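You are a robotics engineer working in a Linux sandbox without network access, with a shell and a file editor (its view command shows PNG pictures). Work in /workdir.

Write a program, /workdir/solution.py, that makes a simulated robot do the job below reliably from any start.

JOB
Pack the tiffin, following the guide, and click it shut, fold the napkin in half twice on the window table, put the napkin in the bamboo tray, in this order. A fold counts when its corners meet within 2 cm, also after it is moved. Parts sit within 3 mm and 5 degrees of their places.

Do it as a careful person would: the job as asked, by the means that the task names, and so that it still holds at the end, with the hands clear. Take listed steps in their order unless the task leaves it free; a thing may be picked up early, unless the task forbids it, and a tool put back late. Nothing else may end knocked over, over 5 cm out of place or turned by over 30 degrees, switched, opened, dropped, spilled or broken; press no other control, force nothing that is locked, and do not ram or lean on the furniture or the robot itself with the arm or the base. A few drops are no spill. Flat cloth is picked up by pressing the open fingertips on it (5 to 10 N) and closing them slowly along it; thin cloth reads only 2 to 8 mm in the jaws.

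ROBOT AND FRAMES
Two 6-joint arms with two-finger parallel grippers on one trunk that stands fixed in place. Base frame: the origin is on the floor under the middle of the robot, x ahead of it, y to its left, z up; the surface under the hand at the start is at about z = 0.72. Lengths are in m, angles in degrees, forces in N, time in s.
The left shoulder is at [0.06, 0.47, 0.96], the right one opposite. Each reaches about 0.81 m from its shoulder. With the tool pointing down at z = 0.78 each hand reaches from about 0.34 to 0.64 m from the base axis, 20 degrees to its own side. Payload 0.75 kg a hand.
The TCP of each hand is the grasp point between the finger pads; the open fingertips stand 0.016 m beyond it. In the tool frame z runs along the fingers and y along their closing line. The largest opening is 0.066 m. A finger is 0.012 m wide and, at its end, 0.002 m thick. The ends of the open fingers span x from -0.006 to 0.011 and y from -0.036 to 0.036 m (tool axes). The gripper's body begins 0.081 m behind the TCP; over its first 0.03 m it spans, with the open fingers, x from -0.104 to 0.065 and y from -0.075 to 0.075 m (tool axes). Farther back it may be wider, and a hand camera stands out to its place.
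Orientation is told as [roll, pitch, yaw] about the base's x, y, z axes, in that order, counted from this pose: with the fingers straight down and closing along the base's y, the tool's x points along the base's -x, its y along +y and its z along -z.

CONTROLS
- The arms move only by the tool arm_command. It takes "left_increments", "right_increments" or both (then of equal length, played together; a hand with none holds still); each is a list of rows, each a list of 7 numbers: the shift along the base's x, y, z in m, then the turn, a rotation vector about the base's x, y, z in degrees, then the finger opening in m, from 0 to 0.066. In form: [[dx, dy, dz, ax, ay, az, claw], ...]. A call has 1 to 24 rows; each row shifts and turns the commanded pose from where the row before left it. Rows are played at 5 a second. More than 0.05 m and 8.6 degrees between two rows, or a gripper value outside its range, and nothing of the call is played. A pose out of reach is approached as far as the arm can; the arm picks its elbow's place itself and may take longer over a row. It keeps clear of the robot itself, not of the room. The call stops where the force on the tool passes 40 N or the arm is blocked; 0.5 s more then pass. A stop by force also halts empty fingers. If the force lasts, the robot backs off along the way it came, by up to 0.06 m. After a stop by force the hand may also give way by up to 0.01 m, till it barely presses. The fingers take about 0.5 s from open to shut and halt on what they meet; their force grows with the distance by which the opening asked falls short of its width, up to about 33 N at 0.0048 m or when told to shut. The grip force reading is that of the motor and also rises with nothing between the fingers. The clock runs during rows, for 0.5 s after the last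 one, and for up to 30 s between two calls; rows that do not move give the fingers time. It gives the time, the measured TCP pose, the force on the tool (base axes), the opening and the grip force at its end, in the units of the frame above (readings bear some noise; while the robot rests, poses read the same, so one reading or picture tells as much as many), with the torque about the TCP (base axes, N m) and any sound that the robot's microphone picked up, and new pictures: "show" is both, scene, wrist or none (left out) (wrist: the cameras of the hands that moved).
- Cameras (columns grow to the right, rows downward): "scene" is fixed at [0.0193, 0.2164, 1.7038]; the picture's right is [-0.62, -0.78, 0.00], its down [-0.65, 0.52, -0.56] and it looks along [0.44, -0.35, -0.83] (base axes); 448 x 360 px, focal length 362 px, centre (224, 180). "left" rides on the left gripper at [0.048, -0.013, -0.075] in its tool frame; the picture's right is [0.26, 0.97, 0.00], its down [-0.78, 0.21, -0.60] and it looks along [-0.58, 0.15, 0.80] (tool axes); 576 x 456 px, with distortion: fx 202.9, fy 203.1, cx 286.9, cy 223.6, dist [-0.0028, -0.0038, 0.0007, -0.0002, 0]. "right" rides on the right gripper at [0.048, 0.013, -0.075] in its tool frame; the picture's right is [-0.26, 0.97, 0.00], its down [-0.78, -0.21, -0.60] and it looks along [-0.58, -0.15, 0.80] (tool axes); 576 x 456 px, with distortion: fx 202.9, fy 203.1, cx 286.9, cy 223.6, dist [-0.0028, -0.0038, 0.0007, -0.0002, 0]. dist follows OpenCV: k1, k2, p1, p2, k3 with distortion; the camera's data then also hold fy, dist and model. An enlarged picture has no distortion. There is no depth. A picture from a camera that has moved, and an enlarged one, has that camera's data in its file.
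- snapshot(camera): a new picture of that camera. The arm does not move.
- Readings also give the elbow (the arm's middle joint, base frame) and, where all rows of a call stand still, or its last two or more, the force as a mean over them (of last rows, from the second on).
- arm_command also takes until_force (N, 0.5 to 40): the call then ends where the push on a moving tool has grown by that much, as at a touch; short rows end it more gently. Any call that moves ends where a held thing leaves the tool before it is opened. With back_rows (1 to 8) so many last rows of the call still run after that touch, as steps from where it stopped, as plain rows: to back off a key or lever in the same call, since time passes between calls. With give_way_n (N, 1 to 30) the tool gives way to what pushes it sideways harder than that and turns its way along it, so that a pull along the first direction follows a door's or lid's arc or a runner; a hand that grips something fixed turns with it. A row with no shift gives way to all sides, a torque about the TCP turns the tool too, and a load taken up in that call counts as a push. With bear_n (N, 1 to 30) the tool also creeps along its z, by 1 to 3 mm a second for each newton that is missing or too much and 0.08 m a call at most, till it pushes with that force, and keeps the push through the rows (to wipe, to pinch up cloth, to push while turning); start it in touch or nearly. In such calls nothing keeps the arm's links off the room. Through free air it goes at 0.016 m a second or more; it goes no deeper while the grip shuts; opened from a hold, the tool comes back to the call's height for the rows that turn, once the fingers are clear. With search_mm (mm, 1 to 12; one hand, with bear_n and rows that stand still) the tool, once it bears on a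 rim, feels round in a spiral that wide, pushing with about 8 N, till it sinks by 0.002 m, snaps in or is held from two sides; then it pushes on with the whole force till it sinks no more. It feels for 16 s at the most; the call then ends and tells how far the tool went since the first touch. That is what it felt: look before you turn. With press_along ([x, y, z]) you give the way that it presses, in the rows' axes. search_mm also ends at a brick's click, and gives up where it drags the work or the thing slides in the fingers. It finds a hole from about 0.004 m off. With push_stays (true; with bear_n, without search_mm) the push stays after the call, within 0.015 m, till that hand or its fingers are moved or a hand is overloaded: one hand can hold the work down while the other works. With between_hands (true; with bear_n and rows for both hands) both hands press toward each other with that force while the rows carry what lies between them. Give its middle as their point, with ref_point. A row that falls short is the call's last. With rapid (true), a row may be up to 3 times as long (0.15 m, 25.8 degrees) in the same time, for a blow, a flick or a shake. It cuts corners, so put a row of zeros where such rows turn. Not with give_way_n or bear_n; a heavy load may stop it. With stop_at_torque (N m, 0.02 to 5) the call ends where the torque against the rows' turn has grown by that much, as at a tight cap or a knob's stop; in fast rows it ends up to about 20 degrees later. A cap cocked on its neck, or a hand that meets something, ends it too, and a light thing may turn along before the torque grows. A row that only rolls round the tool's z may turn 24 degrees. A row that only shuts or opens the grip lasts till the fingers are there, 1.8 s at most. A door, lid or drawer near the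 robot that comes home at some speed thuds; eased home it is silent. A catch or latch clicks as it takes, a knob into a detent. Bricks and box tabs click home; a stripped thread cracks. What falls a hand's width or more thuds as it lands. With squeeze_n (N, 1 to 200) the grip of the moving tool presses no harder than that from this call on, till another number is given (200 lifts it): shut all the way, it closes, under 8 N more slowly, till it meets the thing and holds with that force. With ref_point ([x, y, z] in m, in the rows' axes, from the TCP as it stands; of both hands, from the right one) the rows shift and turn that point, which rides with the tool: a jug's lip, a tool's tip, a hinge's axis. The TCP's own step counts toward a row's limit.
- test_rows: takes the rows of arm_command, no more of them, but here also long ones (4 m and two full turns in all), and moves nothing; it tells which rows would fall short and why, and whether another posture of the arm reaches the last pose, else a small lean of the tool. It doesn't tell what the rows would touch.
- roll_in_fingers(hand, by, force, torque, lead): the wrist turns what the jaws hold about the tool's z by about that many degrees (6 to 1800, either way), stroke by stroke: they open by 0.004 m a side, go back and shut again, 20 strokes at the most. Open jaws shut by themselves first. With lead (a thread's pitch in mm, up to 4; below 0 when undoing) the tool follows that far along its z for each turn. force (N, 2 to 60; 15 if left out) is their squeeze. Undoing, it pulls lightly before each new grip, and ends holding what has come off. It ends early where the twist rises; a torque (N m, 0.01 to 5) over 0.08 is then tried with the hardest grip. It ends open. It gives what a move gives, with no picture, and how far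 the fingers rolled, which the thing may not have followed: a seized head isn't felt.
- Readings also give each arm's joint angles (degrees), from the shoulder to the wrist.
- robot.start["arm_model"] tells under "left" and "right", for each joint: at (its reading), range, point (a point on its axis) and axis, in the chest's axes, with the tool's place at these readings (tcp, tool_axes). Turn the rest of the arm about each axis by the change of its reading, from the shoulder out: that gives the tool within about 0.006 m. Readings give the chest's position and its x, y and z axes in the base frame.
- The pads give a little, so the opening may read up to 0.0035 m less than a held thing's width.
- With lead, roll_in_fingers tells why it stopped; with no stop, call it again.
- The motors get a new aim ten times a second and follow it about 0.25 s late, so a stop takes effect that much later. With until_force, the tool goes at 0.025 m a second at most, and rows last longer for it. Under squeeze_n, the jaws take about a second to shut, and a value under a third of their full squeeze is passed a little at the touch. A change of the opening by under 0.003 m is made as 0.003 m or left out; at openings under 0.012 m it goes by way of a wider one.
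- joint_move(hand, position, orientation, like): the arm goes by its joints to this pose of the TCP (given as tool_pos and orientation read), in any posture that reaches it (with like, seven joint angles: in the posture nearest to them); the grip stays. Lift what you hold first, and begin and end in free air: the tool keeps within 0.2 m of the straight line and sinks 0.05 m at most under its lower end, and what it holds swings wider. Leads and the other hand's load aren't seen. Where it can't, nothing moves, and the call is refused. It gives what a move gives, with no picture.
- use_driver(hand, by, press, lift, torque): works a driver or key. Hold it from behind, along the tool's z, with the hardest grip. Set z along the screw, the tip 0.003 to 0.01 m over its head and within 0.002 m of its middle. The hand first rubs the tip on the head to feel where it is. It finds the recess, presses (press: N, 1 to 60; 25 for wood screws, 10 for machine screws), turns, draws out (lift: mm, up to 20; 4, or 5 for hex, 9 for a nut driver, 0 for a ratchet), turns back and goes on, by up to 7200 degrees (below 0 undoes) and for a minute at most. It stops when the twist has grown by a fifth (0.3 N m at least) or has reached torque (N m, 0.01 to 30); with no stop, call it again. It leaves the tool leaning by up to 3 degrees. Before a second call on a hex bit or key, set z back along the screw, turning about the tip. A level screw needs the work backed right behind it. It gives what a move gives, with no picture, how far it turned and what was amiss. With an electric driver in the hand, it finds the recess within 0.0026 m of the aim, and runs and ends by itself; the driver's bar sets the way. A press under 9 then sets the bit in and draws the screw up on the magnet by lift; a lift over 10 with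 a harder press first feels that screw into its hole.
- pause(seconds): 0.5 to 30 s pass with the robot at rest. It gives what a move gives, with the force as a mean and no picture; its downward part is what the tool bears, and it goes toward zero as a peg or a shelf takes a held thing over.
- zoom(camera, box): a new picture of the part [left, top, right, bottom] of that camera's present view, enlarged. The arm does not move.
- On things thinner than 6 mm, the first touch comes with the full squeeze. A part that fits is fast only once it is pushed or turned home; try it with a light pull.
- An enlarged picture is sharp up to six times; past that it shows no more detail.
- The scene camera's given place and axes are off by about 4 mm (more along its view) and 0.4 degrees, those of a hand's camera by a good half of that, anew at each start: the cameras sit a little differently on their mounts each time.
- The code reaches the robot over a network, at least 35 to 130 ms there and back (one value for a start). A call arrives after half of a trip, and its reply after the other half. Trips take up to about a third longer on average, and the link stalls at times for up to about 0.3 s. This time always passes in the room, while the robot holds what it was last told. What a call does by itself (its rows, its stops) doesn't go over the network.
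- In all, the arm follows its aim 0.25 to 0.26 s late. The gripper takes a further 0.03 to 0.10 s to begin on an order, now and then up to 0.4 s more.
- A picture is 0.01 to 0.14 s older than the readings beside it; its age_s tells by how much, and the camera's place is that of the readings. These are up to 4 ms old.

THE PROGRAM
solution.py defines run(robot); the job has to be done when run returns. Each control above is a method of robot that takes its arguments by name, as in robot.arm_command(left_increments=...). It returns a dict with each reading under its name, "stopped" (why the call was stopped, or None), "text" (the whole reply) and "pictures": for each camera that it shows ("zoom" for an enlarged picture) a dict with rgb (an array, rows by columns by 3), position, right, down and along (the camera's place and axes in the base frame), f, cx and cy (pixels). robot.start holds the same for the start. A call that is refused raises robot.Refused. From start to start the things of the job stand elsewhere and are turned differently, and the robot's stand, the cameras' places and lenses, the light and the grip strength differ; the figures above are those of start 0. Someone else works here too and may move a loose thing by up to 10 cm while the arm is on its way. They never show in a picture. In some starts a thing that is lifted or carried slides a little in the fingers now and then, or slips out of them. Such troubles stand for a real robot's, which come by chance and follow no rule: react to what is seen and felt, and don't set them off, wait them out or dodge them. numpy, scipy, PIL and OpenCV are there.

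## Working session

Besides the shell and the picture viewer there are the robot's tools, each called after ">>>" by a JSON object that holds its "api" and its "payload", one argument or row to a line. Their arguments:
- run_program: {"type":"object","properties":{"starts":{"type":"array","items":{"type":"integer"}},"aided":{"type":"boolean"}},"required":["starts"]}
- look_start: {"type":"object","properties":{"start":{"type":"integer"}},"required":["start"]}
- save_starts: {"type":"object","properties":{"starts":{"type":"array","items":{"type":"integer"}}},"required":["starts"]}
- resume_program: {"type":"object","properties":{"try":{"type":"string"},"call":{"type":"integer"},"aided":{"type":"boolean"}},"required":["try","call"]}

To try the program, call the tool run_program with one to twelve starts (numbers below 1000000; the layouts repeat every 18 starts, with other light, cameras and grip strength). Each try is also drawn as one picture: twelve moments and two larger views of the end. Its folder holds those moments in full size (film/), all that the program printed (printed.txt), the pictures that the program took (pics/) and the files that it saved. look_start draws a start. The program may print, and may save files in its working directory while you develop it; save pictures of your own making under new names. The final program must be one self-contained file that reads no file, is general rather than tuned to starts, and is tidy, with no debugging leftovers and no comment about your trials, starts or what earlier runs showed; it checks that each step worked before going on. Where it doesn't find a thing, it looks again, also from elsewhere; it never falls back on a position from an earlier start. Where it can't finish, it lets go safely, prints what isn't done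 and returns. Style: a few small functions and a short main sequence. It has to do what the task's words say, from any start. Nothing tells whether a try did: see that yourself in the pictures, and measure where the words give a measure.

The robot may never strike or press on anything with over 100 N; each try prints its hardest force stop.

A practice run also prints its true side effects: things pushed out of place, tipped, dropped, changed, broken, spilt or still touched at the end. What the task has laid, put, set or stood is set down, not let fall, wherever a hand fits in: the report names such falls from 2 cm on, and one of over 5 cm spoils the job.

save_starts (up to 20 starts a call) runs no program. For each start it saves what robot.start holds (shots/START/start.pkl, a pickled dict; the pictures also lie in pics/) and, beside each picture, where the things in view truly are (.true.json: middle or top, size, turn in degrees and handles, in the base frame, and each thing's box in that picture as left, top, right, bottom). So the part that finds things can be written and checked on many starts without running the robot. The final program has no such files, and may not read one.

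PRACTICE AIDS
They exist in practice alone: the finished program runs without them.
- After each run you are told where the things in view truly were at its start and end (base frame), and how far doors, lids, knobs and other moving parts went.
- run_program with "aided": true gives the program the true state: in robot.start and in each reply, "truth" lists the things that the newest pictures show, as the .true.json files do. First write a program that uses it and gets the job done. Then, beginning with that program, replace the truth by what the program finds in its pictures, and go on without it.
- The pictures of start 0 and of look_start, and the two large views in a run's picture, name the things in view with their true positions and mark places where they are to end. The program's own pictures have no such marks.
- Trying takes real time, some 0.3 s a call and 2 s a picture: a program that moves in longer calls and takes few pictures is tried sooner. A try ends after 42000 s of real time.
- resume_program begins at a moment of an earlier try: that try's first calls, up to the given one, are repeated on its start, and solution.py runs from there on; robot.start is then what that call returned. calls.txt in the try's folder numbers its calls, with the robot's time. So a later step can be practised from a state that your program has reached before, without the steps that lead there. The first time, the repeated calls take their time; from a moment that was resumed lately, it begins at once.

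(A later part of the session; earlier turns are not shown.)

```bash
cd /workdir; cat src/70_napkin.py; cat t_common.py t_naph.py t11.py
```

```text
# ---------------------------------------------------------------- the napkin

NAPKIN = 0.26
PINCH, SLACK = 0.04, 0.002
HANGING = (NAPKIN - PINCH) / 2


def disc(radius):
    return cv2.getStructuringElement(cv2.MORPH_ELLIPSE, (2 * int(radius) + 1,) * 2)


class Cloth:
    """Where some views show the napkin, on a plan round a point."""

    def __init__(self, views, centre, half=0.16, z=TABLE_Z + 0.002):
        self.plan = Plan(centre[:2], half, 0.001)
        votes = sum(self.vote(view, z) for view in views)
        mask = cv2.morphologyEx(np.uint8(votes > 0), cv2.MORPH_OPEN, disc(2))
        self.mask = cv2.morphologyEx(mask, cv2.MORPH_CLOSE, disc(4)) > 0
        self.points = self.plan.xy[self.mask]
        rim = self.mask & (cv2.dilate(np.uint8((votes < 0) & ~self.mask), disc(1)) > 0)
        slope = np.stack(np.gradient(cv2.GaussianBlur(np.float32(self.mask), (0, 0), 3)), -1)
        self.rim, self.outward = self.plan.xy[rim], -unit(slope[rim] + 1e-9)

    def vote(self, view, z):
        """Above 0 for cloth (red checks, and what is not as yellow as wood beside them), below 0 for none."""
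        rgb, seen = self.plan.lay(view, view.rgb, z)
        red, green, blue = np.moveaxis(rgb, 2, 0)
        total = rgb.sum(2) + 20
        seen = (seen > 0.5) & (total > 0.3 * np.percentile(total, 95))
        yellow = (green - blue) / total
        checks = cv2.erode(np.uint8(seen & ((red - 2 * green + blue) / total > 0.1)), disc(2))
        if checks.sum() < 50:
            return -1.0 * seen
        near = cv2.dilate(checks, disc(26)) > 0
        pale = np.median(yellow[seen & (cv2.morphologyEx(checks, cv2.MORPH_CLOSE, disc(14)) > 0)])
        wood = np.float32(seen & (yellow > pale + 0.025))
        around = cv2.blur(yellow * wood, (61, 61)) / (cv2.blur(wood, (61, 61)) + 1e-6)
        cloth = near & (yellow < pale + np.maximum(0.025, 0.5 * (around - pale)))
        return seen * np.where(cloth | (checks > 0), 1.0, -0.9)

    def corner(self, guess, u, v, within=0.05):
        """The corner near a guess whose edges run inward along u and v; or None."""
        axes = np.array([u[:2], v[:2]])
        local = (self.points - guess[:2]) @ axes.T
        local = local[np.abs(local).max(1) < within]
        if len(local) < 300:
            return None
        rim, spot = (self.rim - guess[:2]) @ axes.T, local[local.sum(1).argmin()]
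        for reach in (0.03, 0.012):
            for k in (0, 1):
                along = rim[:, 1 - k] - spot[1 - k]
                on = (self.outward @ axes[k] < -0.8) & (np.abs(rim[:, k] - spot[k]) < reach) & (along > -0.01) & (along < 0.04)
                if on.sum() < 8:
                    return None
                nearest = np.argsort(along[on])[:22]
                spot[k] = np.median(rim[on, k][nearest])
        return at(guess[:2] + spot @ axes, TABLE_Z)

    def edge(self, point, inward, within=0.03):
        """Where the outermost layer begins, on a finger's way inward through a point."""
        offset = self.points - point[:2]
        along, across = offset @ inward[:2], offset @ np.cross(UP, inward)[:2]
        along = along[(np.abs(across) < 0.008) & (np.abs(along) < within)]
        return point + inward * np.percentile(along, 1) if len(along) > 50 else point

    def box(self):
        """The middle, the two sides and the turn (within 45 degrees) of the rectangle round it."""
        middle, sides, degrees = cv2.minAreaRect(np.float32(self.points))
        quarters = round(degrees / 90)
        return at(middle, TABLE_Z), np.array(sides[::-1] if quarters % 2 else sides), np.radians(degrees - 90 * quarters)


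def survey(arm, guess):
    """The napkin's middle, its two sides and its turn, from two views of one hand."""
    arm.opening = OPEN
    for _ in range(3):
        views, side = [], np.sign(arm.shoulder[1])
        for yaw in (0.0, side * np.pi / 2):
            spot = arm.shoulder + limited(at(guess - 0.03 * heading(yaw) - arm.shoulder, 0), 0.56)
            arm.move(*arm.reaching(at(spot, TABLE_Z + 0.22), hand_pose(yaw)))
            views.append(look(arm))
        box = Cloth(views, guess, 0.33).box()
        DEBUG("survey", box)
        if gap(box[0], guess) < 0.08:
            break
        guess = box[0]
    return box


def slide_napkin(arm, middle, shift):
    """Press the open fingertips on the napkin and draw it along the table."""
    arm.opening = OPEN
    pos, rot = arm.reaching(middle + 0.08 * unit(shift) + 0.02 * UP, hand_pose(wrap(bearing(shift), np.pi)))
    arm.move(pos + 0.06 * UP, rot)
    arm.move(pos, rot, within=0.004)
    count = int(np.linalg.norm(shift) / 0.008) + 1
    play({arm: [[0] * 6 + [OPEN]] * 8 + [[*shift / count, 0, 0, 0, OPEN]] * count}, bear_n=3, press_along=[0, 0, -1])
    DEBUG("slid")
    settle({arm: (arm.pos + 0.08 * UP, arm.rot)}, 0.01)


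def pinch(poses):
    """Press the open fingertips on the cloth at these poses and shut them slowly, again if they halt early."""
    press = dict(bear_n=9, press_along=[0, 0, -1])
    creep = {arm: 0.004 * unit(at(pos - arm.shoulder, 0)) for arm, (pos, _) in poses.items()}
    for height in (0.035, 0.014):
        settle({arm: (pos - creep[arm] + height * UP, rot) for arm, (pos, rot) in poses.items()}, height / 8)
    DEBUG("above")
    play({arm: [[*-creep[arm] / 9, 0, 0, 0, arm.opening]] * 9 for arm in poses}, **press)
    DEBUG("pressed")
    widths = {arm: np.r_[np.linspace(arm.opening, 0.016, 6)[1:], 0, 0, 0] for arm in poses}
    for _ in range(4):
        play({arm: [[0] * 6 + [w] for w in steps] for arm, steps in widths.items()}, **press)
        DEBUG("closed")
        widths = {arm: (0.026, 0.026, 0, 0, 0) for arm in poses if arm.width > 0.004 and (arm.squeeze < 25 or arm.width > 0.007)}
        if not widths:
            break
    for arm in poses:
        arm.opening = 0.0
    DEBUG("shut")


def carry(holds, angle, places, step=0.02):
    """Take what the hands hold through places, each a point for its middle and a turn; give the last poses.

    holds gives each hand's fingertips and orientation for the middle at the origin and no turn. A hand
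    that has to lean for its reach does so about the held edge, which lies across the bearing `angle`.
    """
    ways = {arm: [] for arm in holds}
    for point, spin in places:
        for arm, (tip, rot) in holds.items():
            tip, toward = point + turn(spin * UP) @ tip, angle + spin
            toward += np.pi * (heading(toward) @ (tip - arm.shoulder) < 0)
            ways[arm].append(arm.reaching(tip, turn(spin * UP) @ rot, toward))
    sweep(ways, step)
    return {arm: way[-1] for arm, way in ways.items()}


def drape(holds, angle, end, toward, run):
    """Lift pinched cloth till it hangs, brush it along toward a bearing, lay it flat up to `end` and let go."""
    start, ahead = at(np.mean([arm.tip for arm in holds], 0), TABLE_Z), heading(toward)
    spin, begin, high = wrap(toward - angle, np.pi), end - run * ahead, (HANGING + 0.025) * UP

    def along(*places):
        return [(end + way * ahead + height * UP, spin) for way, height in places]

    settle(carry(holds, angle, [(start + 0.03 * UP, 0)]), 0.003)
    DEBUG("lifted")
    carry(holds, angle, [(start + (begin - start) * k + high, spin * k) for k in (0, 0.25, 0.5, 0.75, 1, 1, 1)])
    DEBUG("hang")
    slope = along((0.02 - run, HANGING - 0.005), (-0.1, HANGING - 0.022), (-0.03, 0.026), (0, 0.012))
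    settle(carry(holds, angle, slope, 0.012), 0.004)
    DEBUG("down")
    for arm in holds:
        arm.opening = 0.02
    play({arm: [[0] * 6 + [w] for w in (0.012, 0.02)] for arm in holds})
    carry(holds, angle, along((0.022, 0.012), (0.022, 0.09)), 0.01)
    DEBUG("left")


def edge_middle(cloth, guess, inward):
    """The middle of a whole side of the napkin, between its two corners."""
    along = np.cross(UP, inward)
    corners = [cloth.corner(guess + sign * along * NAPKIN / 2, inward, -sign * along) for sign in (1, -1)]
    DEBUG("corners", corners)
    if any(corner is None for corner in corners):
        raise Trouble("a corner of the napkin is not in sight")
    return cloth.edge(np.mean(corners, 0), inward)


def fold(box, rots, insets, end, toward, run):
    """Pinch both ends of the middle line, let the halves hang together, and draw them out flat."""
    (middle, sides, angle), signs = box, {arm: np.sign(arm.shoulder[1]) for arm in rots}
    inward = {arm: -sign * heading(angle + np.pi / 2) for arm, sign in signs.items()}
    spots = {arm: middle - inward[arm] * sides[1] / 2 for arm in rots}
    for arm in rots:
        arm.opening = PINCH
    for height in (0.2, 0.11):
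        settle({arm: arm.reaching(spots[arm] + height * UP, rot) for arm, rot in rots.items()}, height / 8)
    spots = {arm: edge_middle(Cloth([look(arm)], spots[arm], 0.2), spots[arm], inward[arm]) + inset * inward[arm]
             for arm, inset in zip(rots, insets)}
    poses = {arm: arm.reaching(spots[arm], rot, bearing(inward[arm])) for arm, rot in rots.items()}
    DEBUG("spots", spots)
    pinch(poses)
    left, right = rots
    half = unit(at(left.tip - right.tip, 0)) * (gap(spots[left], spots[right]) - SLACK) / 2
    drape({arm: (signs[arm] * half, poses[arm][1]) for arm in rots}, bearing(half) - np.pi / 2, end, toward, run)


def first_fold(left, right, box, table_edge):
    rot = hand_pose(box[2] + np.pi / 2)
    fold(box, {left: rot, right: rot}, (0.016, 0.016), at((max(0.39, table_edge + 0.14), 0.085), TABLE_Z), np.radians(97), 0.17)


def second_fold(left, right, box):
    rots = {arm: hand_pose(box[2] + quarter, 0.28, box[2] - quarter) for arm, quarter in ((left, np.pi / 2), (right, -np.pi / 2))}
    fold(box, rots, (0.018, 0.03), at((0.33, -0.01), TABLE_Z), np.pi, 0.21)

import pickle, os
np.set_printoptions(suppress=True,precision=3,linewidth=200)
NAME={'laddoo sweet':'laddoo','roti roll':'roti','red tiffin tin':'red tin','green tiffin tin':'green tin','yellow rice tin':'yellow tin','tiffin lid':'lid'}
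D=np.radians
class Dev:
    def __init__(s,robot,state=None):
        s.robot=robot; s.T=[]; s.log=[]
        if hasattr(robot,'arm_command'):
            inner=robot.arm_command
            def logged(**o):
                r=inner(**o); odd=[l for l in r['text'].split('\n') if l.strip() and not l.startswith(('left_','right_','chest','t:','left joints allow','right joints allow','stops so far'))]
                if odd: print('  !! t=%.1f'%r['t'],odd)
                return r
            robot.arm_command=logged
        if state:
            st=pickle.load(open(state,'rb')); now=robot.start; robot.start=dict(now,arm_model=st['model']); s.T=st['T']; s.board=st['board']
        s.R,s.L=Arm(robot,'right'),Arm(robot,'left'); s.note(robot.start)
        if state: s.R.offsets,s.R.mount=st['R']; s.L.offsets,s.L.mount=st['L']; s.R.opening=st.get('opening',OPEN)
    def note(s,r):
        new=r.get('truth',[]); s.T=[o for o in s.T if o['name'] not in [n['name'] for n in new]]+new
    def look(s,arm=None,tag=''):
        arm=arm or s.R; r=s.robot.snapshot(camera=arm.side); s.note(r); s.log.append(dict(tag=tag,side=arm.side,q=arm.q.copy(),width=arm.width,pic=r['pictures'][arm.side],truth=r.get('truth'))); return View(r['pictures'][arm.side],arm)
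    def scene(s,P=None,half=0.1):
        if P is None: r=s.robot.snapshot(camera='scene')
        else:
            s.sv=v=View(s.robot.snapshot(camera='scene')['pictures']['scene']) if not hasattr(s,'sv') else s.sv; u=v.project(np.array(P)); h=half*v.f/np.linalg.norm(v.pos-P)
            r=s.robot.zoom(camera='scene',box=[max(0,u[0]-h*1.25),max(0,u[1]-h),min(448,u[0]+h*1.25),min(360,u[1]+h)])
        s.note(r); return r
    def true(s,name): return [o for o in s.T if NAME.get(o['name'],o['name'])==name]
    def show(s,name): print('   truth',name,[(o['centre'],o.get('yaw'),o.get('tilt')) for o in s.true(name)])
    def thing(s,o):
        tb=s.true('blue board')[0]; k=NAME[o['name']]
        p=on_board(s.board,(at(o['centre'],0)-at(tb['centre'],0))@turn(D(tb['yaw']+90)*UP)); p[2]=o['foot_top_z'][0]+SHAPES[k][1]
        return Thing(k,p,turn(D(o['yaw']+90)*UP))
    def calib(s):
        R=s.R; b=find_board(View(s.robot.start['pictures']['scene'])); V=[]
        for dx,dy,z,yaw,lean,w in [(0.02,0.17,0.98,0,-15,.066),(0.02,-0.12,0.98,0,-15,.04),(-0.03,-0.12,0.92,-70,0,.066),(-0.03,-0.02,0.92,-100,0,.04),(-0.05,0.05,0.92,80,0,.066),(0.02,0.2,0.9,20,0,.04)]:
            R.opening=w; R.move(at(b[:2]+[dx,dy],z),hand_pose(D(yaw),D(lean),D(yaw))); V.append(s.look(tag='survey'))
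        s.board,n,e=calibrate(R,V,b,[.02,.02,.05]); print('calib',n,round(e,2))
    def st(s,tag='',arm=None):
        A=arm or s.R; r=A.reply; print(tag,'pos',(A.pos*1e3).round(1),'tilt',np.degrees(A.rot[:2,2]).round(1),'F',A.force,'w',A.width,'gf',r[A.side+'_grip_force'],r['stopped'],[l for l in r['text'].split('\n') if not l.startswith(('left','right','chest','t:'))])
    def save(s):
        pickle.dump(dict(model=s.robot.start['arm_model'],T=s.T,board=s.board if hasattr(s,'board') else None,R=(s.R.offsets,s.R.mount),L=(s.L.offsets,s.L.mount),log=s.log,opening=s.R.opening),open('state.pkl','wb'))
def corners(d):
    return np.array(d.true('napkin')[0]['own_corners'])
def nap(d,tag=''):
    if not d.true('napkin'): return
    o=d.true('napkin')[0]; print('   nap',tag,(np.array(o['own_corners'])*1e3).round().astype(int).tolist(),o['top_z'],o['lies_open'])
def calibL(d):
    L=d.L; V=[]
    for x,y,z,yaw,lean,w in [(0.36,0.02,0.96,-90,0,.066),(0.45,0.06,0.9,-120,0,.04),(0.33,-0.06,0.92,-50,15,.066),(0.33,0.0,0.95,0,0,.04),(0.35,0.05,0.97,-30,-10,.066)]:
        L.opening=w; L.move(np.array([x,y,z]),hand_pose(D(yaw),D(lean),D(yaw))); V.append(d.look(L,tag='left'))
    b,n,e=calibrate(L,V,d.board,[.0003,.0003,.001]); print('calibL',n,round(e,2))
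def mine(d,p):
    tb=d.true('blue board')[0]; p=np.array(p,float)
    return on_board(d.board,(p-at(tb['centre'],0))@turn(D(tb['yaw']+90)*UP))

def P(x,y,z): return np.array([x,y,z],float)
X,Y=P(1,0,0),P(0,1,0)
def shot(d,tag,pic=True):
    if pic: d.scene(P(.38,-.05,.75),.25)
    nap(d,tag); print('     L',(d.L.tip*1e3).round(),d.L.width,'R',(d.R.tip*1e3).round(),d.R.width,d.L.reply['stopped'] or d.R.reply['stopped'] or '')
def hook(d):
    def look(arm):
        v=d.look(arm); nap(d); return v
    globals()['look']=look
DRY=bool(os.environ.get('DRY'))
def close_up(d,A,p,tag,half=.035):
    v=View(d.robot.start['pictures'][A.side],None); v=d.look(A); u=v.project(p); h=half*v.f/np.linalg.norm(v.pos-p)
    r=d.robot.zoom(camera=A.side,box=np.clip([u[0]-1.25*h,u[1]-h,u[0]+1.25*h,u[1]+h],0,[576,456,576,456]).tolist()); cv2.imwrite('z_%02d_%s.png'%(d.n,tag),r['pictures']['zoom']['rgb'][...,::-1]); d.n+=1
def napkin_hooks(d):
    L,R=d.L,d.R; d.n=0; m=lambda v:(np.array(v)*1e3).round().astype(int).tolist(); d.spots={}
    def dbg(tag,*a):
        if DRY: return
        if tag=='survey':
            print('survey',m(a[0][0][:2]),m(a[0][1]),round(float(np.degrees(a[0][2]))),'true',m(mine(d,d.true('napkin')[0]['centre'])[:2])); return
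        if tag=='corners':
            c=np.array([mine(d,k) for k in corners(d)]); o=[None if p is None else m((p-c[np.linalg.norm(c-p,axis=1).argmin()])[:2]) for p in a[0] if p is None or np.linalg.norm(c-p,axis=1).min()<.04]
            if o: print('   corners',o)
            return
        if tag=='spots': d.spots=a[0]; return
        off=lambda:[m(A.tip-p) for A,p in d.spots.items()]
        if tag=='above': return
        if tag in('pressed','slid'): print('  ',tag,off() if tag=='pressed' else m(L.tip)); return
        if tag=='closed': print('   closed',[(A.width,A.squeeze) for A in d.spots]); return
        r=d.scene(P(.4,-.08,.76),.24); cv2.imwrite('z_%02d_%s.png'%(d.n,tag.split()[0]),r['pictures']['zoom']['rgb'][...,::-1]); d.n+=1
        if not d.true('napkin'): return
        c=corners(d); pairs=[(i,j) for i in range(4) for j in range(i) if np.linalg.norm(c[i]-c[j])<.07]
        if tag in('shut','lifted'): print('  ',tag,off() if tag=='shut' else [A.width for A in d.spots],'len',[round(1e3*np.linalg.norm(c[i]-c[j])) for i,j in((0,1),(2,3),(1,2),(0,3))])
        else: print(tag,'t=%.0f'%R.reply['t'],{'%d%d'%(i,j):round(1e3*np.linalg.norm(c[i]-c[j])) for i,j in pairs},*((m(c),d.true('napkin')[0]['top_z']) if tag in('left','end') else ()))
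        if tag=='lifted':
            for A in d.spots: close_up(d,A,A.tip,'grip_'+A.side)
    globals().update(DEBUG=dbg,nap=lambda *a:None)
    if DRY:
        d.boxes=[(P(.4,.07,.72),P(.26,.26,0),.1),(P(.40,.035,.72),P(.26,.13,0),.12),(P(.375,-.015,.72),P(.13,.13,0),0.)]
        class Fake:
            def __init__(s,*a): pass
            def box(s): return d.boxes.pop(0)
        globals().update(Cloth=Fake,edge_middle=lambda c,g,i:g)
def park(A): A.move(*A.reaching(P(.33,np.sign(A.shoulder[1])*.3,.95),hand_pose(np.sign(A.shoulder[1])*.5)))
def napkin_steps(d,steps):
    L,R=d.L,d.R; edge=d.board[0]-.22; napkin_hooks(d); mid=P(edge+.2,.1,TABLE_Z)
    if 1 in steps:
        box=survey(L,mid)
        for _ in range(3):
            if gap(box[0]+.115*heading(box[2]-np.pi/2),R.shoulder)<.595 and box[0][0]>.33: break
            mid=P(max(.39,edge+.16),.06,TABLE_Z); slide_napkin(L,box[0],1.3*(mid-box[0])); box=survey(L,mid)
        first_fold(L,R,box,edge); park(R); print('CALL fold1 done',R.reply['t'])
    if 2 in steps:
        box=survey(L,P(.41,.03,TABLE_Z)); second_fold(L,R,box); park(L); park(R); DEBUG('end'); print('CALL fold2 done',L.reply['t'])
def run(robot):
    d=Dev(robot); L,R=d.L,d.R; hook(d)
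    try:
        L.move(P(.3,.2,.95)); d.calib(); R.move(P(.3,-.45,.95),hand_pose(0)); calibL(d)
        napkin_steps(d,[1,2])
    finally: d.log=d.log[-1:]; d.save()
```

```bash
cd /workdir; sed -n '/^def pinch/,/^def edge_middle/p' old/70_napkin_B2.py; sed -n '/^def napkin_to_tray/,$p' old/70_napkin_B2.py; tail -40 old/70_napkin_B2.py; cat t12.py t13.py; ls runs | tail -8; cat runs/038_start5/printed.txt | head -80
```

```text
def pinch(spots, pose, ahead, tilts=(0.0, 0.0)):
    """Press the open fingertips on the cloth, shut them slowly along `ahead`, and lift a little.

    The finger that lies that way is kept lower by the two tilts, first and last.
    """
    for height in (0.035, 0.014):
        settle({arm: pose(arm, spot + height * UP) for arm, spot in spots.items()}, height / 8)
    DEBUG("above")
    press, axis = dict(bear_n=9, press_along=[0, 0, -1]), np.cross(UP, ahead)
    for _ in range(4):
        play({arm: [[0] * 6 + [arm.opening]] * 8 for arm in spots}, **press)
        rows = {}
        for arm in spots:
            angles = np.r_[0, np.interp(np.linspace(0, 1, 11) ** 2, (0, 1), tilts) + arm.rot[:, 2] @ ahead]
            places = [-turn(a * axis) @ arm.rot @ TIP for a in angles]
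            rows[arm] = np.c_[np.diff(places, axis=0), np.outer(np.degrees(np.diff(angles)), axis),
                              np.linspace(arm.opening, 0, 11)].tolist() + [[0] * 7] * 3
        stopped = play(rows, **press)["stopped"]
        for arm in spots:
            arm.opening = arm.width if stopped and arm.width > 0.008 else 0.0
        if not stopped:
            break
    DEBUG("shut")
    settle({arm: (arm.pos + 0.02 * UP, arm.rot) for arm in spots}, 0.006)
    DEBUG("pinched")


def lay_down(poses, end, ahead, hanging):
    """Draw hanging cloth out flat with the held edge leading; let go of it at `end`.

    poses(point) gives the poses of the holding hands round a point.
    """
    def through(places, step):
        ways = [poses(end + along * ahead + height * UP) for along, height in places]
        sweep({arm: [way[arm] for way in ways] for arm in hands}, step)

    hands = list(poses(end))
    through([(-hanging - 0.015, hanging - 0.005), (-0.03, 0.022)], 0.012)
    settle(poses(end + 0.012 * UP), 0.004)
    DEBUG("down")
    for arm in hands:
        arm.opening = 0.02
    play({arm: [[0] * 6 + [w] for w in (0.005, 0.01, 0.015, 0.02)] for arm in hands})
    through([(0.025, 0.014), (0.025, 0.09)], 0.01)
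    DEBUG("left")


def edge_middle(cloth, guess, inward):
    ways = [poses(start + 0.06 * UP, first)]
    ways += [poses(start + (begin - start) * k + high, first + (last - first) * k) for k in np.linspace(0, 1, 6)]
    sweep({arm: [way[arm] for way in ways] for arm in signs})
    DEBUG("hang")
    lay_down(poses, end, ahead, hanging)
    return crease - NAPKIN / 4 * ahead


def first_fold(left, right, box, table_edge):
    def pose(arm, tip, angle):
        return arm.reaching(tip, angle + np.pi / 2, angle + np.pi / 2 if tip[2] < TABLE_Z + 0.04 else None)

    return fold(left, right, box, pose, 0.04, (0.014, 0.014), at((max(0.39, table_edge + 0.15), 0.09), TABLE_Z), np.radians(105))


def second_fold(left, right, box):
    def pose(arm, tip, angle):
        quarter = np.pi / 2 if arm is left else -np.pi / 2
        return arm.reaching(tip, angle + quarter, angle - quarter, 0.26)

    return fold(left, right, box, pose, OPENING2, INSETS2, at((0.44, -0.015), TABLE_Z), 0.0)


def carry_to_tray(arm, box, tray):
    """Pinch the folded napkin at its last crease and draw it into the tray."""
    (middle, sides, angle), depth, bare = box, 0.04, 0.012

    def pose(arm, tip, angle=angle):
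        return arm.reaching(tip, angle + np.pi / 2, angle + np.pi / 2)

    arm.opening = depth + bare
    spot = middle + (sides[0] / 2 + (bare - depth) / 2) * heading(angle)
    settle({arm: pose(arm, spot + 0.08 * UP)}, 0.01)
    pinch({arm: spot}, pose, heading(angle), np.radians([2, 4]))
    ahead, hanging = heading(tray[2]), NAPKIN / 2 - depth
    end = at(tray, TRAY_FLOOR) + (NAPKIN / 4 - 0.025) * ahead
    high = at(end - (hanging + 0.02) * ahead, TRAY_FLOOR + hanging + 0.05)
    sweep({arm: [pose(arm, arm.tip - 0.03 * ahead + 0.06 * UP), pose(arm, at(arm.tip - 0.06 * ahead, high[2])), pose(arm, high, tray[2])]})
    DEBUG("over tray")
    lay_down(lambda tip: {arm: pose(arm, tip, tray[2])}, end, ahead, hanging)
DRIFT=.0005
def fold2(d,box,wL=.04,wR=.05,insets=(.016,.04),lift=.02,seq=True):
    L,R=d.L,d.R; (middle,sides,first),signs=box,{L:1,R:-1}; across=heading(first+np.pi/2)
    rots={a:hand_pose(first+s*np.pi/2,.28,first-s*np.pi/2) for a,s in signs.items()}
    guesses={a:middle+s*sides[1]/2*across for a,s in signs.items()}; L.opening,R.opening=wL,wR
    for h in (.2,.11): settle({a:a.reaching(guesses[a]+h*UP,rots[a]) for a in signs},h/8)
    spots={a:edge_middle(Cloth([look(a)],guesses[a],.2),guesses[a],-s*across)-s*i*across for (a,s),i in zip(signs.items(),insets)}
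    poses={a:a.reaching(spots[a],rots[a],first-s*np.pi/2) for a,s in signs.items()}; print('spots',[(p*1e3).round() for p in spots.values()])
    span=gap(*spots.values())
    if seq:
        settle({a:(p+.04*UP,r) for a,(p,r) in poses.items()},.01)
        pinch({L:poses[L]}); settle({L:(poses[L][0]+lift*UP,poses[L][1])},.003); DEBUG('lifted')
        pinch({R:poses[R]})
    else: pinch(poses)
    mid=at(L.tip+R.tip,2*TABLE_Z)/2; line=unit(at(L.tip-R.tip,0))
    holds={a:(s*(span-.001)/2*line,poses[a][1]) for a,s in signs.items()}
    settle(carry(holds,None,first,[(mid+.03*UP,0)]),.003); DEBUG('lifted')
    spin=np.pi/2-bearing(line); ahead=-X; end=P(.325,-.01,TABLE_Z); H=.112
    begin=end-.21*ahead+(H+.025)*UP
    carry(holds,None,first,[(mid+.07*UP,0),(mid+(H+.025)*UP,0),((mid+begin)/2+(H+.025)/2*UP,spin/2),(begin,spin)]); d.robot.pause(seconds=1) if not DRY else 0; DEBUG('hang')
    way=lambda pl:[(end+a*ahead+h*UP,spin) for a,h in pl]
    settle(carry(holds,None,first,way([(-.185,H-.005),(-.105,H-.025),(-.03,.024),(0,.012)]),.012),.004); DEBUG('down')
    for a in signs: a.opening=.02
    play({a:[[0]*6+[w] for w in (.005,.01,.015,.02)] for a in signs})
    carry(holds,None,first,way([(.02,.014),(.02,.09)]),.01); DEBUG('left')
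def park(A): A.move(*A.reaching(P(.33,np.sign(A.shoulder[1])*.3,.95),hand_pose(np.sign(A.shoulder[1])*.5)))
def run(robot):
    d=Dev(robot,'/workdir/data/s34.pkl' if not DRY else None); L,R=d.L,d.R; hook(d); napkin_hooks(d)
    if DRY: d.boxes.pop(0); park(L); park(R); d.boxes.insert(0,d.boxes[0])
    box=survey(L,P(.41,.03,TABLE_Z)); fold2(d,box); park(L); print('CALL',L.reply['t'])
DRIFT=.0005
def close_up(d,A,p,tag,half=.035):
    v=d.look(A); u=v.project(p); h=half*v.f/np.linalg.norm(v.pos-p)
    r=d.robot.zoom(camera=A.side,box=np.clip([u[0]-1.25*h,u[1]-h,u[0]+1.25*h,u[1]+h],0,[576,456,576,456]).tolist()); cv2.imwrite('z_%02d_%s.png'%(d.n,tag),r['pictures']['zoom']['rgb'][...,::-1]); d.n+=1
def run(robot):
    d=Dev(robot,'/workdir/data/s34.pkl'); L,R=d.L,d.R; hook(d); napkin_hooks(d); L.opening=R.opening=0.
    def st(t):
        close_up(d,R,R.tip+.008*UP,t); c=corners(d); print(t,(R.tip*1e3).round(),R.width,R.force,R.reply['right_grip_force'],[round(1e3*np.linalg.norm(c[i]-c[j])) for i,j in((0,1),(2,3),(1,2),(0,3))])
    st('jam'); print('L',L.width,L.reply['left_grip_force']); close_up(d,L,L.tip,'L')
    press=dict(bear_n=9,press_along=[0,0,-1])
    for w in (.014,.024,.034):
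        play({R:[[0]*6+[w]]*2},**press); st('open%d'%(w*1e3))
        play({R:[[0]*6+[0]]*3},**press); st('shut')
        if R.width<.004: break
    for h in (.03,.06):
        settle({a:(a.pos+(TABLE_Z+h-a.tip[2])*UP,a.rot) for a in(L,R)},.004); st('up')
034_start5
035_start3
036_start3
037_start3
038_start10
038_start14
038_start3
038_start5
calib 248 0.25
calibL 173 0.41
survey [374, 101] [270, 265] -8 true [379, 97]
   corners [[-12, 5], [-7, 3]]
   corners [[3, 0], [-2, 1]]
   pressed [[-1, -1, 2], [-1, -3, 0]]
   closed [(0.0, 11.0), (0.007, 3.9)]
   closed [(0.0, 11.0), (0.0019, 25.2)]
   shut [[-2, -1, 2], [-2, 0, 0]] len [261, 260, 230, 261]
   lifted [0.0, 0.0018] len [261, 260, 215, 263]
hang t=84 {'21': 24}
down t=90 {'21': 21}
left t=94 {'21': 21} [[238, 78, 721], [244, -32, 721], [223, -35, 721], [456, -20, 727]] 0.756
CALL fold1 done 97.3
survey [349, 3] [227, 159] -9 true [324, 4]
   corners [None, [2, 16]]
Traceback (most recent call last):
  File "solution.py", line 885, in run
    napkin_steps(d,[1,2])
    ~~~~~~~~~~~~^^^^^^^^^
  File "solution.py", line 880, in napkin_steps
    box=survey(L,P(.41,.03,TABLE_Z)); second_fold(L,R,box); park(L); park(R); DEBUG('end'); print('CALL fold2 done',L.reply['t'])
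                                      ~~~~~~~~~~~^^^^^^^^^
  File "solution.py", line 769, in second_fold
    fold(box, rots, (0.018, 0.03), at((0.33, -0.01), TABLE_Z), np.pi, 0.21)
    ~~~~^^^^^^^^^^^^^^^^^^^^^^^^^^^^^^^^^^^^^^^^^^^^^^^^^^^^^^^^^^^^^^^^^^^
  File "solution.py", line 752, in fold
    spots = {arm: edge_middle(Cloth([look(arm)], spots[arm], 0.2), spots[arm], inward[arm]) + inset * inward[arm]
                  ~~~~~~~~~~~^^^^^^^^^^^^^^^^^^^^^^^^^^^^^^^^^^^^^^^^^^^^^^^^^^^^^^^^^^^^^^
  File "solution.py", line 739, in edge_middle
    raise Trouble("a corner of the napkin is not in sight")
<run_path>.Trouble: a corner of the napkin is not in sight
```

```bash
cd /workdir; python3 - <<'E'
s=open('src/70_napkin.py').read()
a=s.index('def pinch(poses):'); b=s.index('def carry(holds')
s=s[:a]+'''def levelling(arm):
    """The row that turns a hand about its fingertips till both stand equally high."""
    line = arm.rot[:, 1]
    spin = np.cross(line, at(line, 0)) + BIAS.get(arm, 0) * np.cross(UP, line)
    return [*np.cross(arm.rot @ TIP, spin), *np.degrees(spin), arm.opening]


BIAS = {}


def pinch(poses):
    """Press the open fingertips on the cloth at these poses and shut them slowly, again if they halt early."""
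    press = dict(bear_n=9, press_along=[0, 0, -1])
    creep = {arm: 0.004 * unit(at(pos - arm.shoulder, 0)) for arm, (pos, _) in poses.items()}
    for height in (0.035, 0.014):
        settle({arm: (pos - creep[arm] + height * UP, rot) for arm, (pos, rot) in poses.items()}, height / 8)
    DEBUG("above")
    play({arm: [[*-creep[arm] / 9, 0, 0, 0, arm.opening]] * 9 for arm in poses}, **press)
    DEBUG("touched")
    play({arm: [levelling(arm)] + [[0] * 6 + [arm.opening]] * 2 for arm in poses}, **press)
    DEBUG("pressed")
    widths = {arm: np.r_[np.linspace(arm.opening, 0.012, 8)[1:], 0, 0, 0] for arm in poses}
    for _ in range(4):
        play({arm: [[0] * 6 + [w] for w in steps] for arm, steps in widths.items()}, **press)
        DEBUG("closed")
        widths = {arm: (0.026, 0.026, 0, 0, 0) for arm in poses if arm.width > 0.004 and (arm.squeeze < 25 or arm.width > 0.007)}
        if not widths:
            break
    for arm in poses:
        arm.opening = 0.0
    DEBUG("shut")


'''+s[b:]
s=s.replace('at((max(0.39, table_edge + 0.14), 0.085), TABLE_Z), np.radians(97), 0.17)','at((max(0.385, table_edge + 0.135), 0.105), TABLE_Z), np.radians(93), 0.16)')
open('src/70_napkin.py','w').write(s)
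s=open('t_naph.py').read()
s=s.replace("        if tag=='above': return\n","        if tag in('above','touched','pressed','shut'):\n            for A in d.spots: d.look(A,tag)\n        if tag in('above','touched'): return\n")
s=s.replace("print('  ',tag,off() if tag=='pressed' else m(L.tip)); return","print('  ',tag,(off(),[round(float(np.degrees(A.rot[2,1])),1) for A in d.spots]) if tag=='pressed' else m(L.tip)); return")
open('t_naph.py','w').write(s)
open('t11.py','w').write('''def run(robot):
    d=Dev(robot); L,R=d.L,d.R; hook(d)
    try:
        L.move(P(.3,.2,.95)); d.calib(); R.move(P(.3,-.45,.95),hand_pose(0)); calibL(d)
        if os.environ.get('EDGE'): d.board[0]=float(os.environ['EDGE'])
        napkin_steps(d,[1,2])
    finally: d.save()
''')
E
cat dry.py; cat t_common.py t_naph.py t11.py > t.py; ./build.sh t.py; DRY=1 python3 dry.py 3 | tail -5;  EDGE=.49 DRY=1 python3 dry.py 14 | tail -5
```

```text
"""kinematic dry run: python3 dry.py start [state.pkl]  (runs solution.py against a perfect arm, blank pictures)"""
import sys,pickle,copy,numpy as np,runpy,os,json
from scipy.spatial.transform import Rotation as Rot
G=runpy.run_path('solution.py'); Arm=G['Arm']
class Robot:
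    Refused=Exception
    def __init__(s,start,state=None):
        s.start=pickle.load(open(f'/workdir/shots/{start%18}/start.pkl','rb')); s.t=0; s.calls=0
        s.start['truth']=json.load(open(f'/workdir/shots/{start%18}/pics/000_scene.true.json'))['things']
        if state:
            st=pickle.load(open(state,'rb')); s.start['arm_model']=st['model']; s.start.pop('truth')
        s.A={k:Arm(s,k) for k in('left','right')}
        if state:
            for e in st['log']: s.A[e['side']].q=e['q']
        s.cmd={k:a.forward(a.q)[:2] for k,a in s.A.items()}; s.w={k:.066 for k in s.A}; s.start.update(s.reply())
    def reply(s):
        r=dict(stopped=None,text='',t=s.t,pictures=dict(s.start['pictures']))
        for k,a in s.A.items():
            p,R,_=a.forward(a.q); q=np.zeros(7); q[a.JOINTS]=np.degrees(a.q)
            r.update({k+'_tool_pos':p,k+'_orientation':Rot.from_matrix(R@G['DOWN_POSE']).as_euler('xyz',degrees=True),k+'_joint angles':q,k+'_width':max(s.w[k],.002),k+'_ft_force':[0,0,0],k+'_ft_torque':[0,0,0],k+'_grip_force':0})
        return r
    def arm_command(s,**o):
        s.calls+=1; n=0
        for k,a in s.A.items():
            rows=o.get(k+'_increments',[]); assert len(rows)<=24; n=max(n,len(rows))
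            for row in rows:
                assert np.linalg.norm(row[:3])<=.05 and np.linalg.norm(row[3:6])<=8.6 and 0<=row[6]<=.066,row
                p,R=s.cmd[k]; s.cmd[k]=(p+row[:3],Rot.from_rotvec(row[3:6],degrees=True).as_matrix()@R); s.w[k]=row[6]
                q=a.inverse(*s.cmd[k],a.q)
                if q is not None: a.q=a.q+np.sign(q-a.q)*np.maximum(np.abs(q-a.q)-a.FRICTION,0)
        s.t+=n*.2+.6; return s.reply()
    def snapshot(s,camera): return s.reply()
    def zoom(s,camera,box): return s.reply()
r=Robot(int(sys.argv[1]),sys.argv[2] if len(sys.argv)>2 else None); os.makedirs('/tmp/dry',exist_ok=True); os.chdir('/tmp/dry')
G['run'](r); print('dry ok',r.t,r.calls)
calib 562 0.14
calibL 64 0.55
calib 591 0.17
calibL 72 0.47Traceback (most recent call last):
  File "/workdir/dry.py", line 35, in <module>
    G['run'](r); print('dry ok',r.t,r.calls)
    ~~~~~~~~^^^
  File "solution.py", line 900, in run
    napkin_steps(d,[1,2])
    ~~~~~~~~~~~~^^^^^^^^^
  File "solution.py", line 892, in napkin_steps
    first_fold(L,R,box,edge); park(R); print('CALL fold1 done',R.reply['t'])
    ~~~~~~~~~~^^^^^^^^^^^^^^
  File "solution.py", line 776, in first_fold
    fold(box, {left: rot, right: rot}, (0.016, 0.016), at((max(0.385, table_edge + 0.135), 0.105), TABLE_Z), np.radians(93), 0.16)
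    ~~~~^^^^^^^^^^^^^^^^^^^^^^^^^^^^^^^^^^^^^^^^^^^^^^^^^^^^^^^^^^^^^^^^^^^^^^^^^^^^^^^^^^^^^^^^^^^^^^^^^^^^^^^^^^^^^^^^^^^^^^^^^^
  File "solution.py", line 771, in fold
    drape({arm: (signs[arm] * half, poses[arm][1]) for arm in rots}, bearing(half) - np.pi / 2, end, toward, run)
    ~~~~~^^^^^^^^^^^^^^^^^^^^^^^^^^^^^^^^^^^^^^^^^^^^^^^^^^^^^^^^^^^^^^^^^^^^^^^^^^^^^^^^^^^^^^^^^^^^^^^^^^^^^^^^
  File "solution.py", line 733, in drape
    carry(holds, angle, [(start + (begin - start) * k + high, spin * k) for k in (0, 0.25, 0.5, 0.75, 1, 1, 1)])
    ~~~~~^^^^^^^^^^^^^^^^^^^^^^^^^^^^^^^^^^^^^^^^^^^^^^^^^^^^^^^^^^^^^^^^^^^^^^^^^^^^^^^^^^^^^^^^^^^^^^^^^^^^^^^
  File "solution.py", line 719, in carry
    sweep(ways, step)
    ~~~~~^^^^^^^^^^^^
  File "solution.py", line 255, in sweep
    return follow(poses)
  File "solution.py", line 236, in follow
    raise Trouble(f"the {arm.side} arm cannot reach {np.round(way[-1][0], 3)}")
<run_path>.Trouble: the left arm cannot reach [ 0.277 -0.061  0.871]
Traceback (most recent call last):
  File "/workdir/dry.py", line 35, in <module>
    G['run'](r); print('dry ok',r.t,r.calls)
    ~~~~~~~~^^^
  File "solution.py", line 900, in run
    napkin_steps(d,[1,2])
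    ~~~~~~~~~~~~^^^^^^^^^
  File "solution.py", line 892, in napkin_steps
    first_fold(L,R,box,edge); park(R); print('CALL fold1 done',R.reply['t'])
    ~~~~~~~~~~^^^^^^^^^^^^^^
  File "solution.py", line 776, in first_fold
    fold(box, {left: rot, right: rot}, (0.016, 0.016), at((max(0.385, table_edge + 0.135), 0.105), TABLE_Z), np.radians(93), 0.16)
    ~~~~^^^^^^^^^^^^^^^^^^^^^^^^^^^^^^^^^^^^^^^^^^^^^^^^^^^^^^^^^^^^^^^^^^^^^^^^^^^^^^^^^^^^^^^^^^^^^^^^^^^^^^^^^^^^^^^^^^^^^^^^^^
  File "solution.py", line 771, in fold
    drape({arm: (signs[arm] * half, poses[arm][1]) for arm in rots}, bearing(half) - np.pi / 2, end, toward, run)
    ~~~~~^^^^^^^^^^^^^^^^^^^^^^^^^^^^^^^^^^^^^^^^^^^^^^^^^^^^^^^^^^^^^^^^^^^^^^^^^^^^^^^^^^^^^^^^^^^^^^^^^^^^^^^^
  File "solution.py", line 733, in drape
    carry(holds, angle, [(start + (begin - start) * k + high, spin * k) for k in (0, 0.25, 0.5, 0.75, 1, 1, 1)])
    ~~~~~^^^^^^^^^^^^^^^^^^^^^^^^^^^^^^^^^^^^^^^^^^^^^^^^^^^^^^^^^^^^^^^^^^^^^^^^^^^^^^^^^^^^^^^^^^^^^^^^^^^^^^^
  File "solution.py", line 719, in carry
    sweep(ways, step)
    ~~~~~^^^^^^^^^^^^
  File "solution.py", line 255, in sweep
    return follow(poses)
  File "solution.py", line 236, in follow
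    raise Trouble(f"the {arm.side} arm cannot reach {np.round(way[-1][0], 3)}")
<run_path>.Trouble: the left arm cannot reach [ 0.297 -0.06   0.871]
```

```bash
cd /workdir; sed -i 's/spin, begin, high = wrap(toward - angle, np.pi), end/spin, begin, high = toward - np.pi - angle, end/' src/70_napkin.py; ./build.sh t.py; DRY=1 python3 dry.py 3 | tail -3;  EDGE=.49 DRY=1 python3 dry.py 14 | tail -3
```

```text
CALL fold1 done 80.19999999999999
CALL fold2 done 118.99999999999997
dry ok 122.39999999999998 52
CALL fold1 done 80.6
CALL fold2 done 119.59999999999998
dry ok 122.99999999999999 52
```

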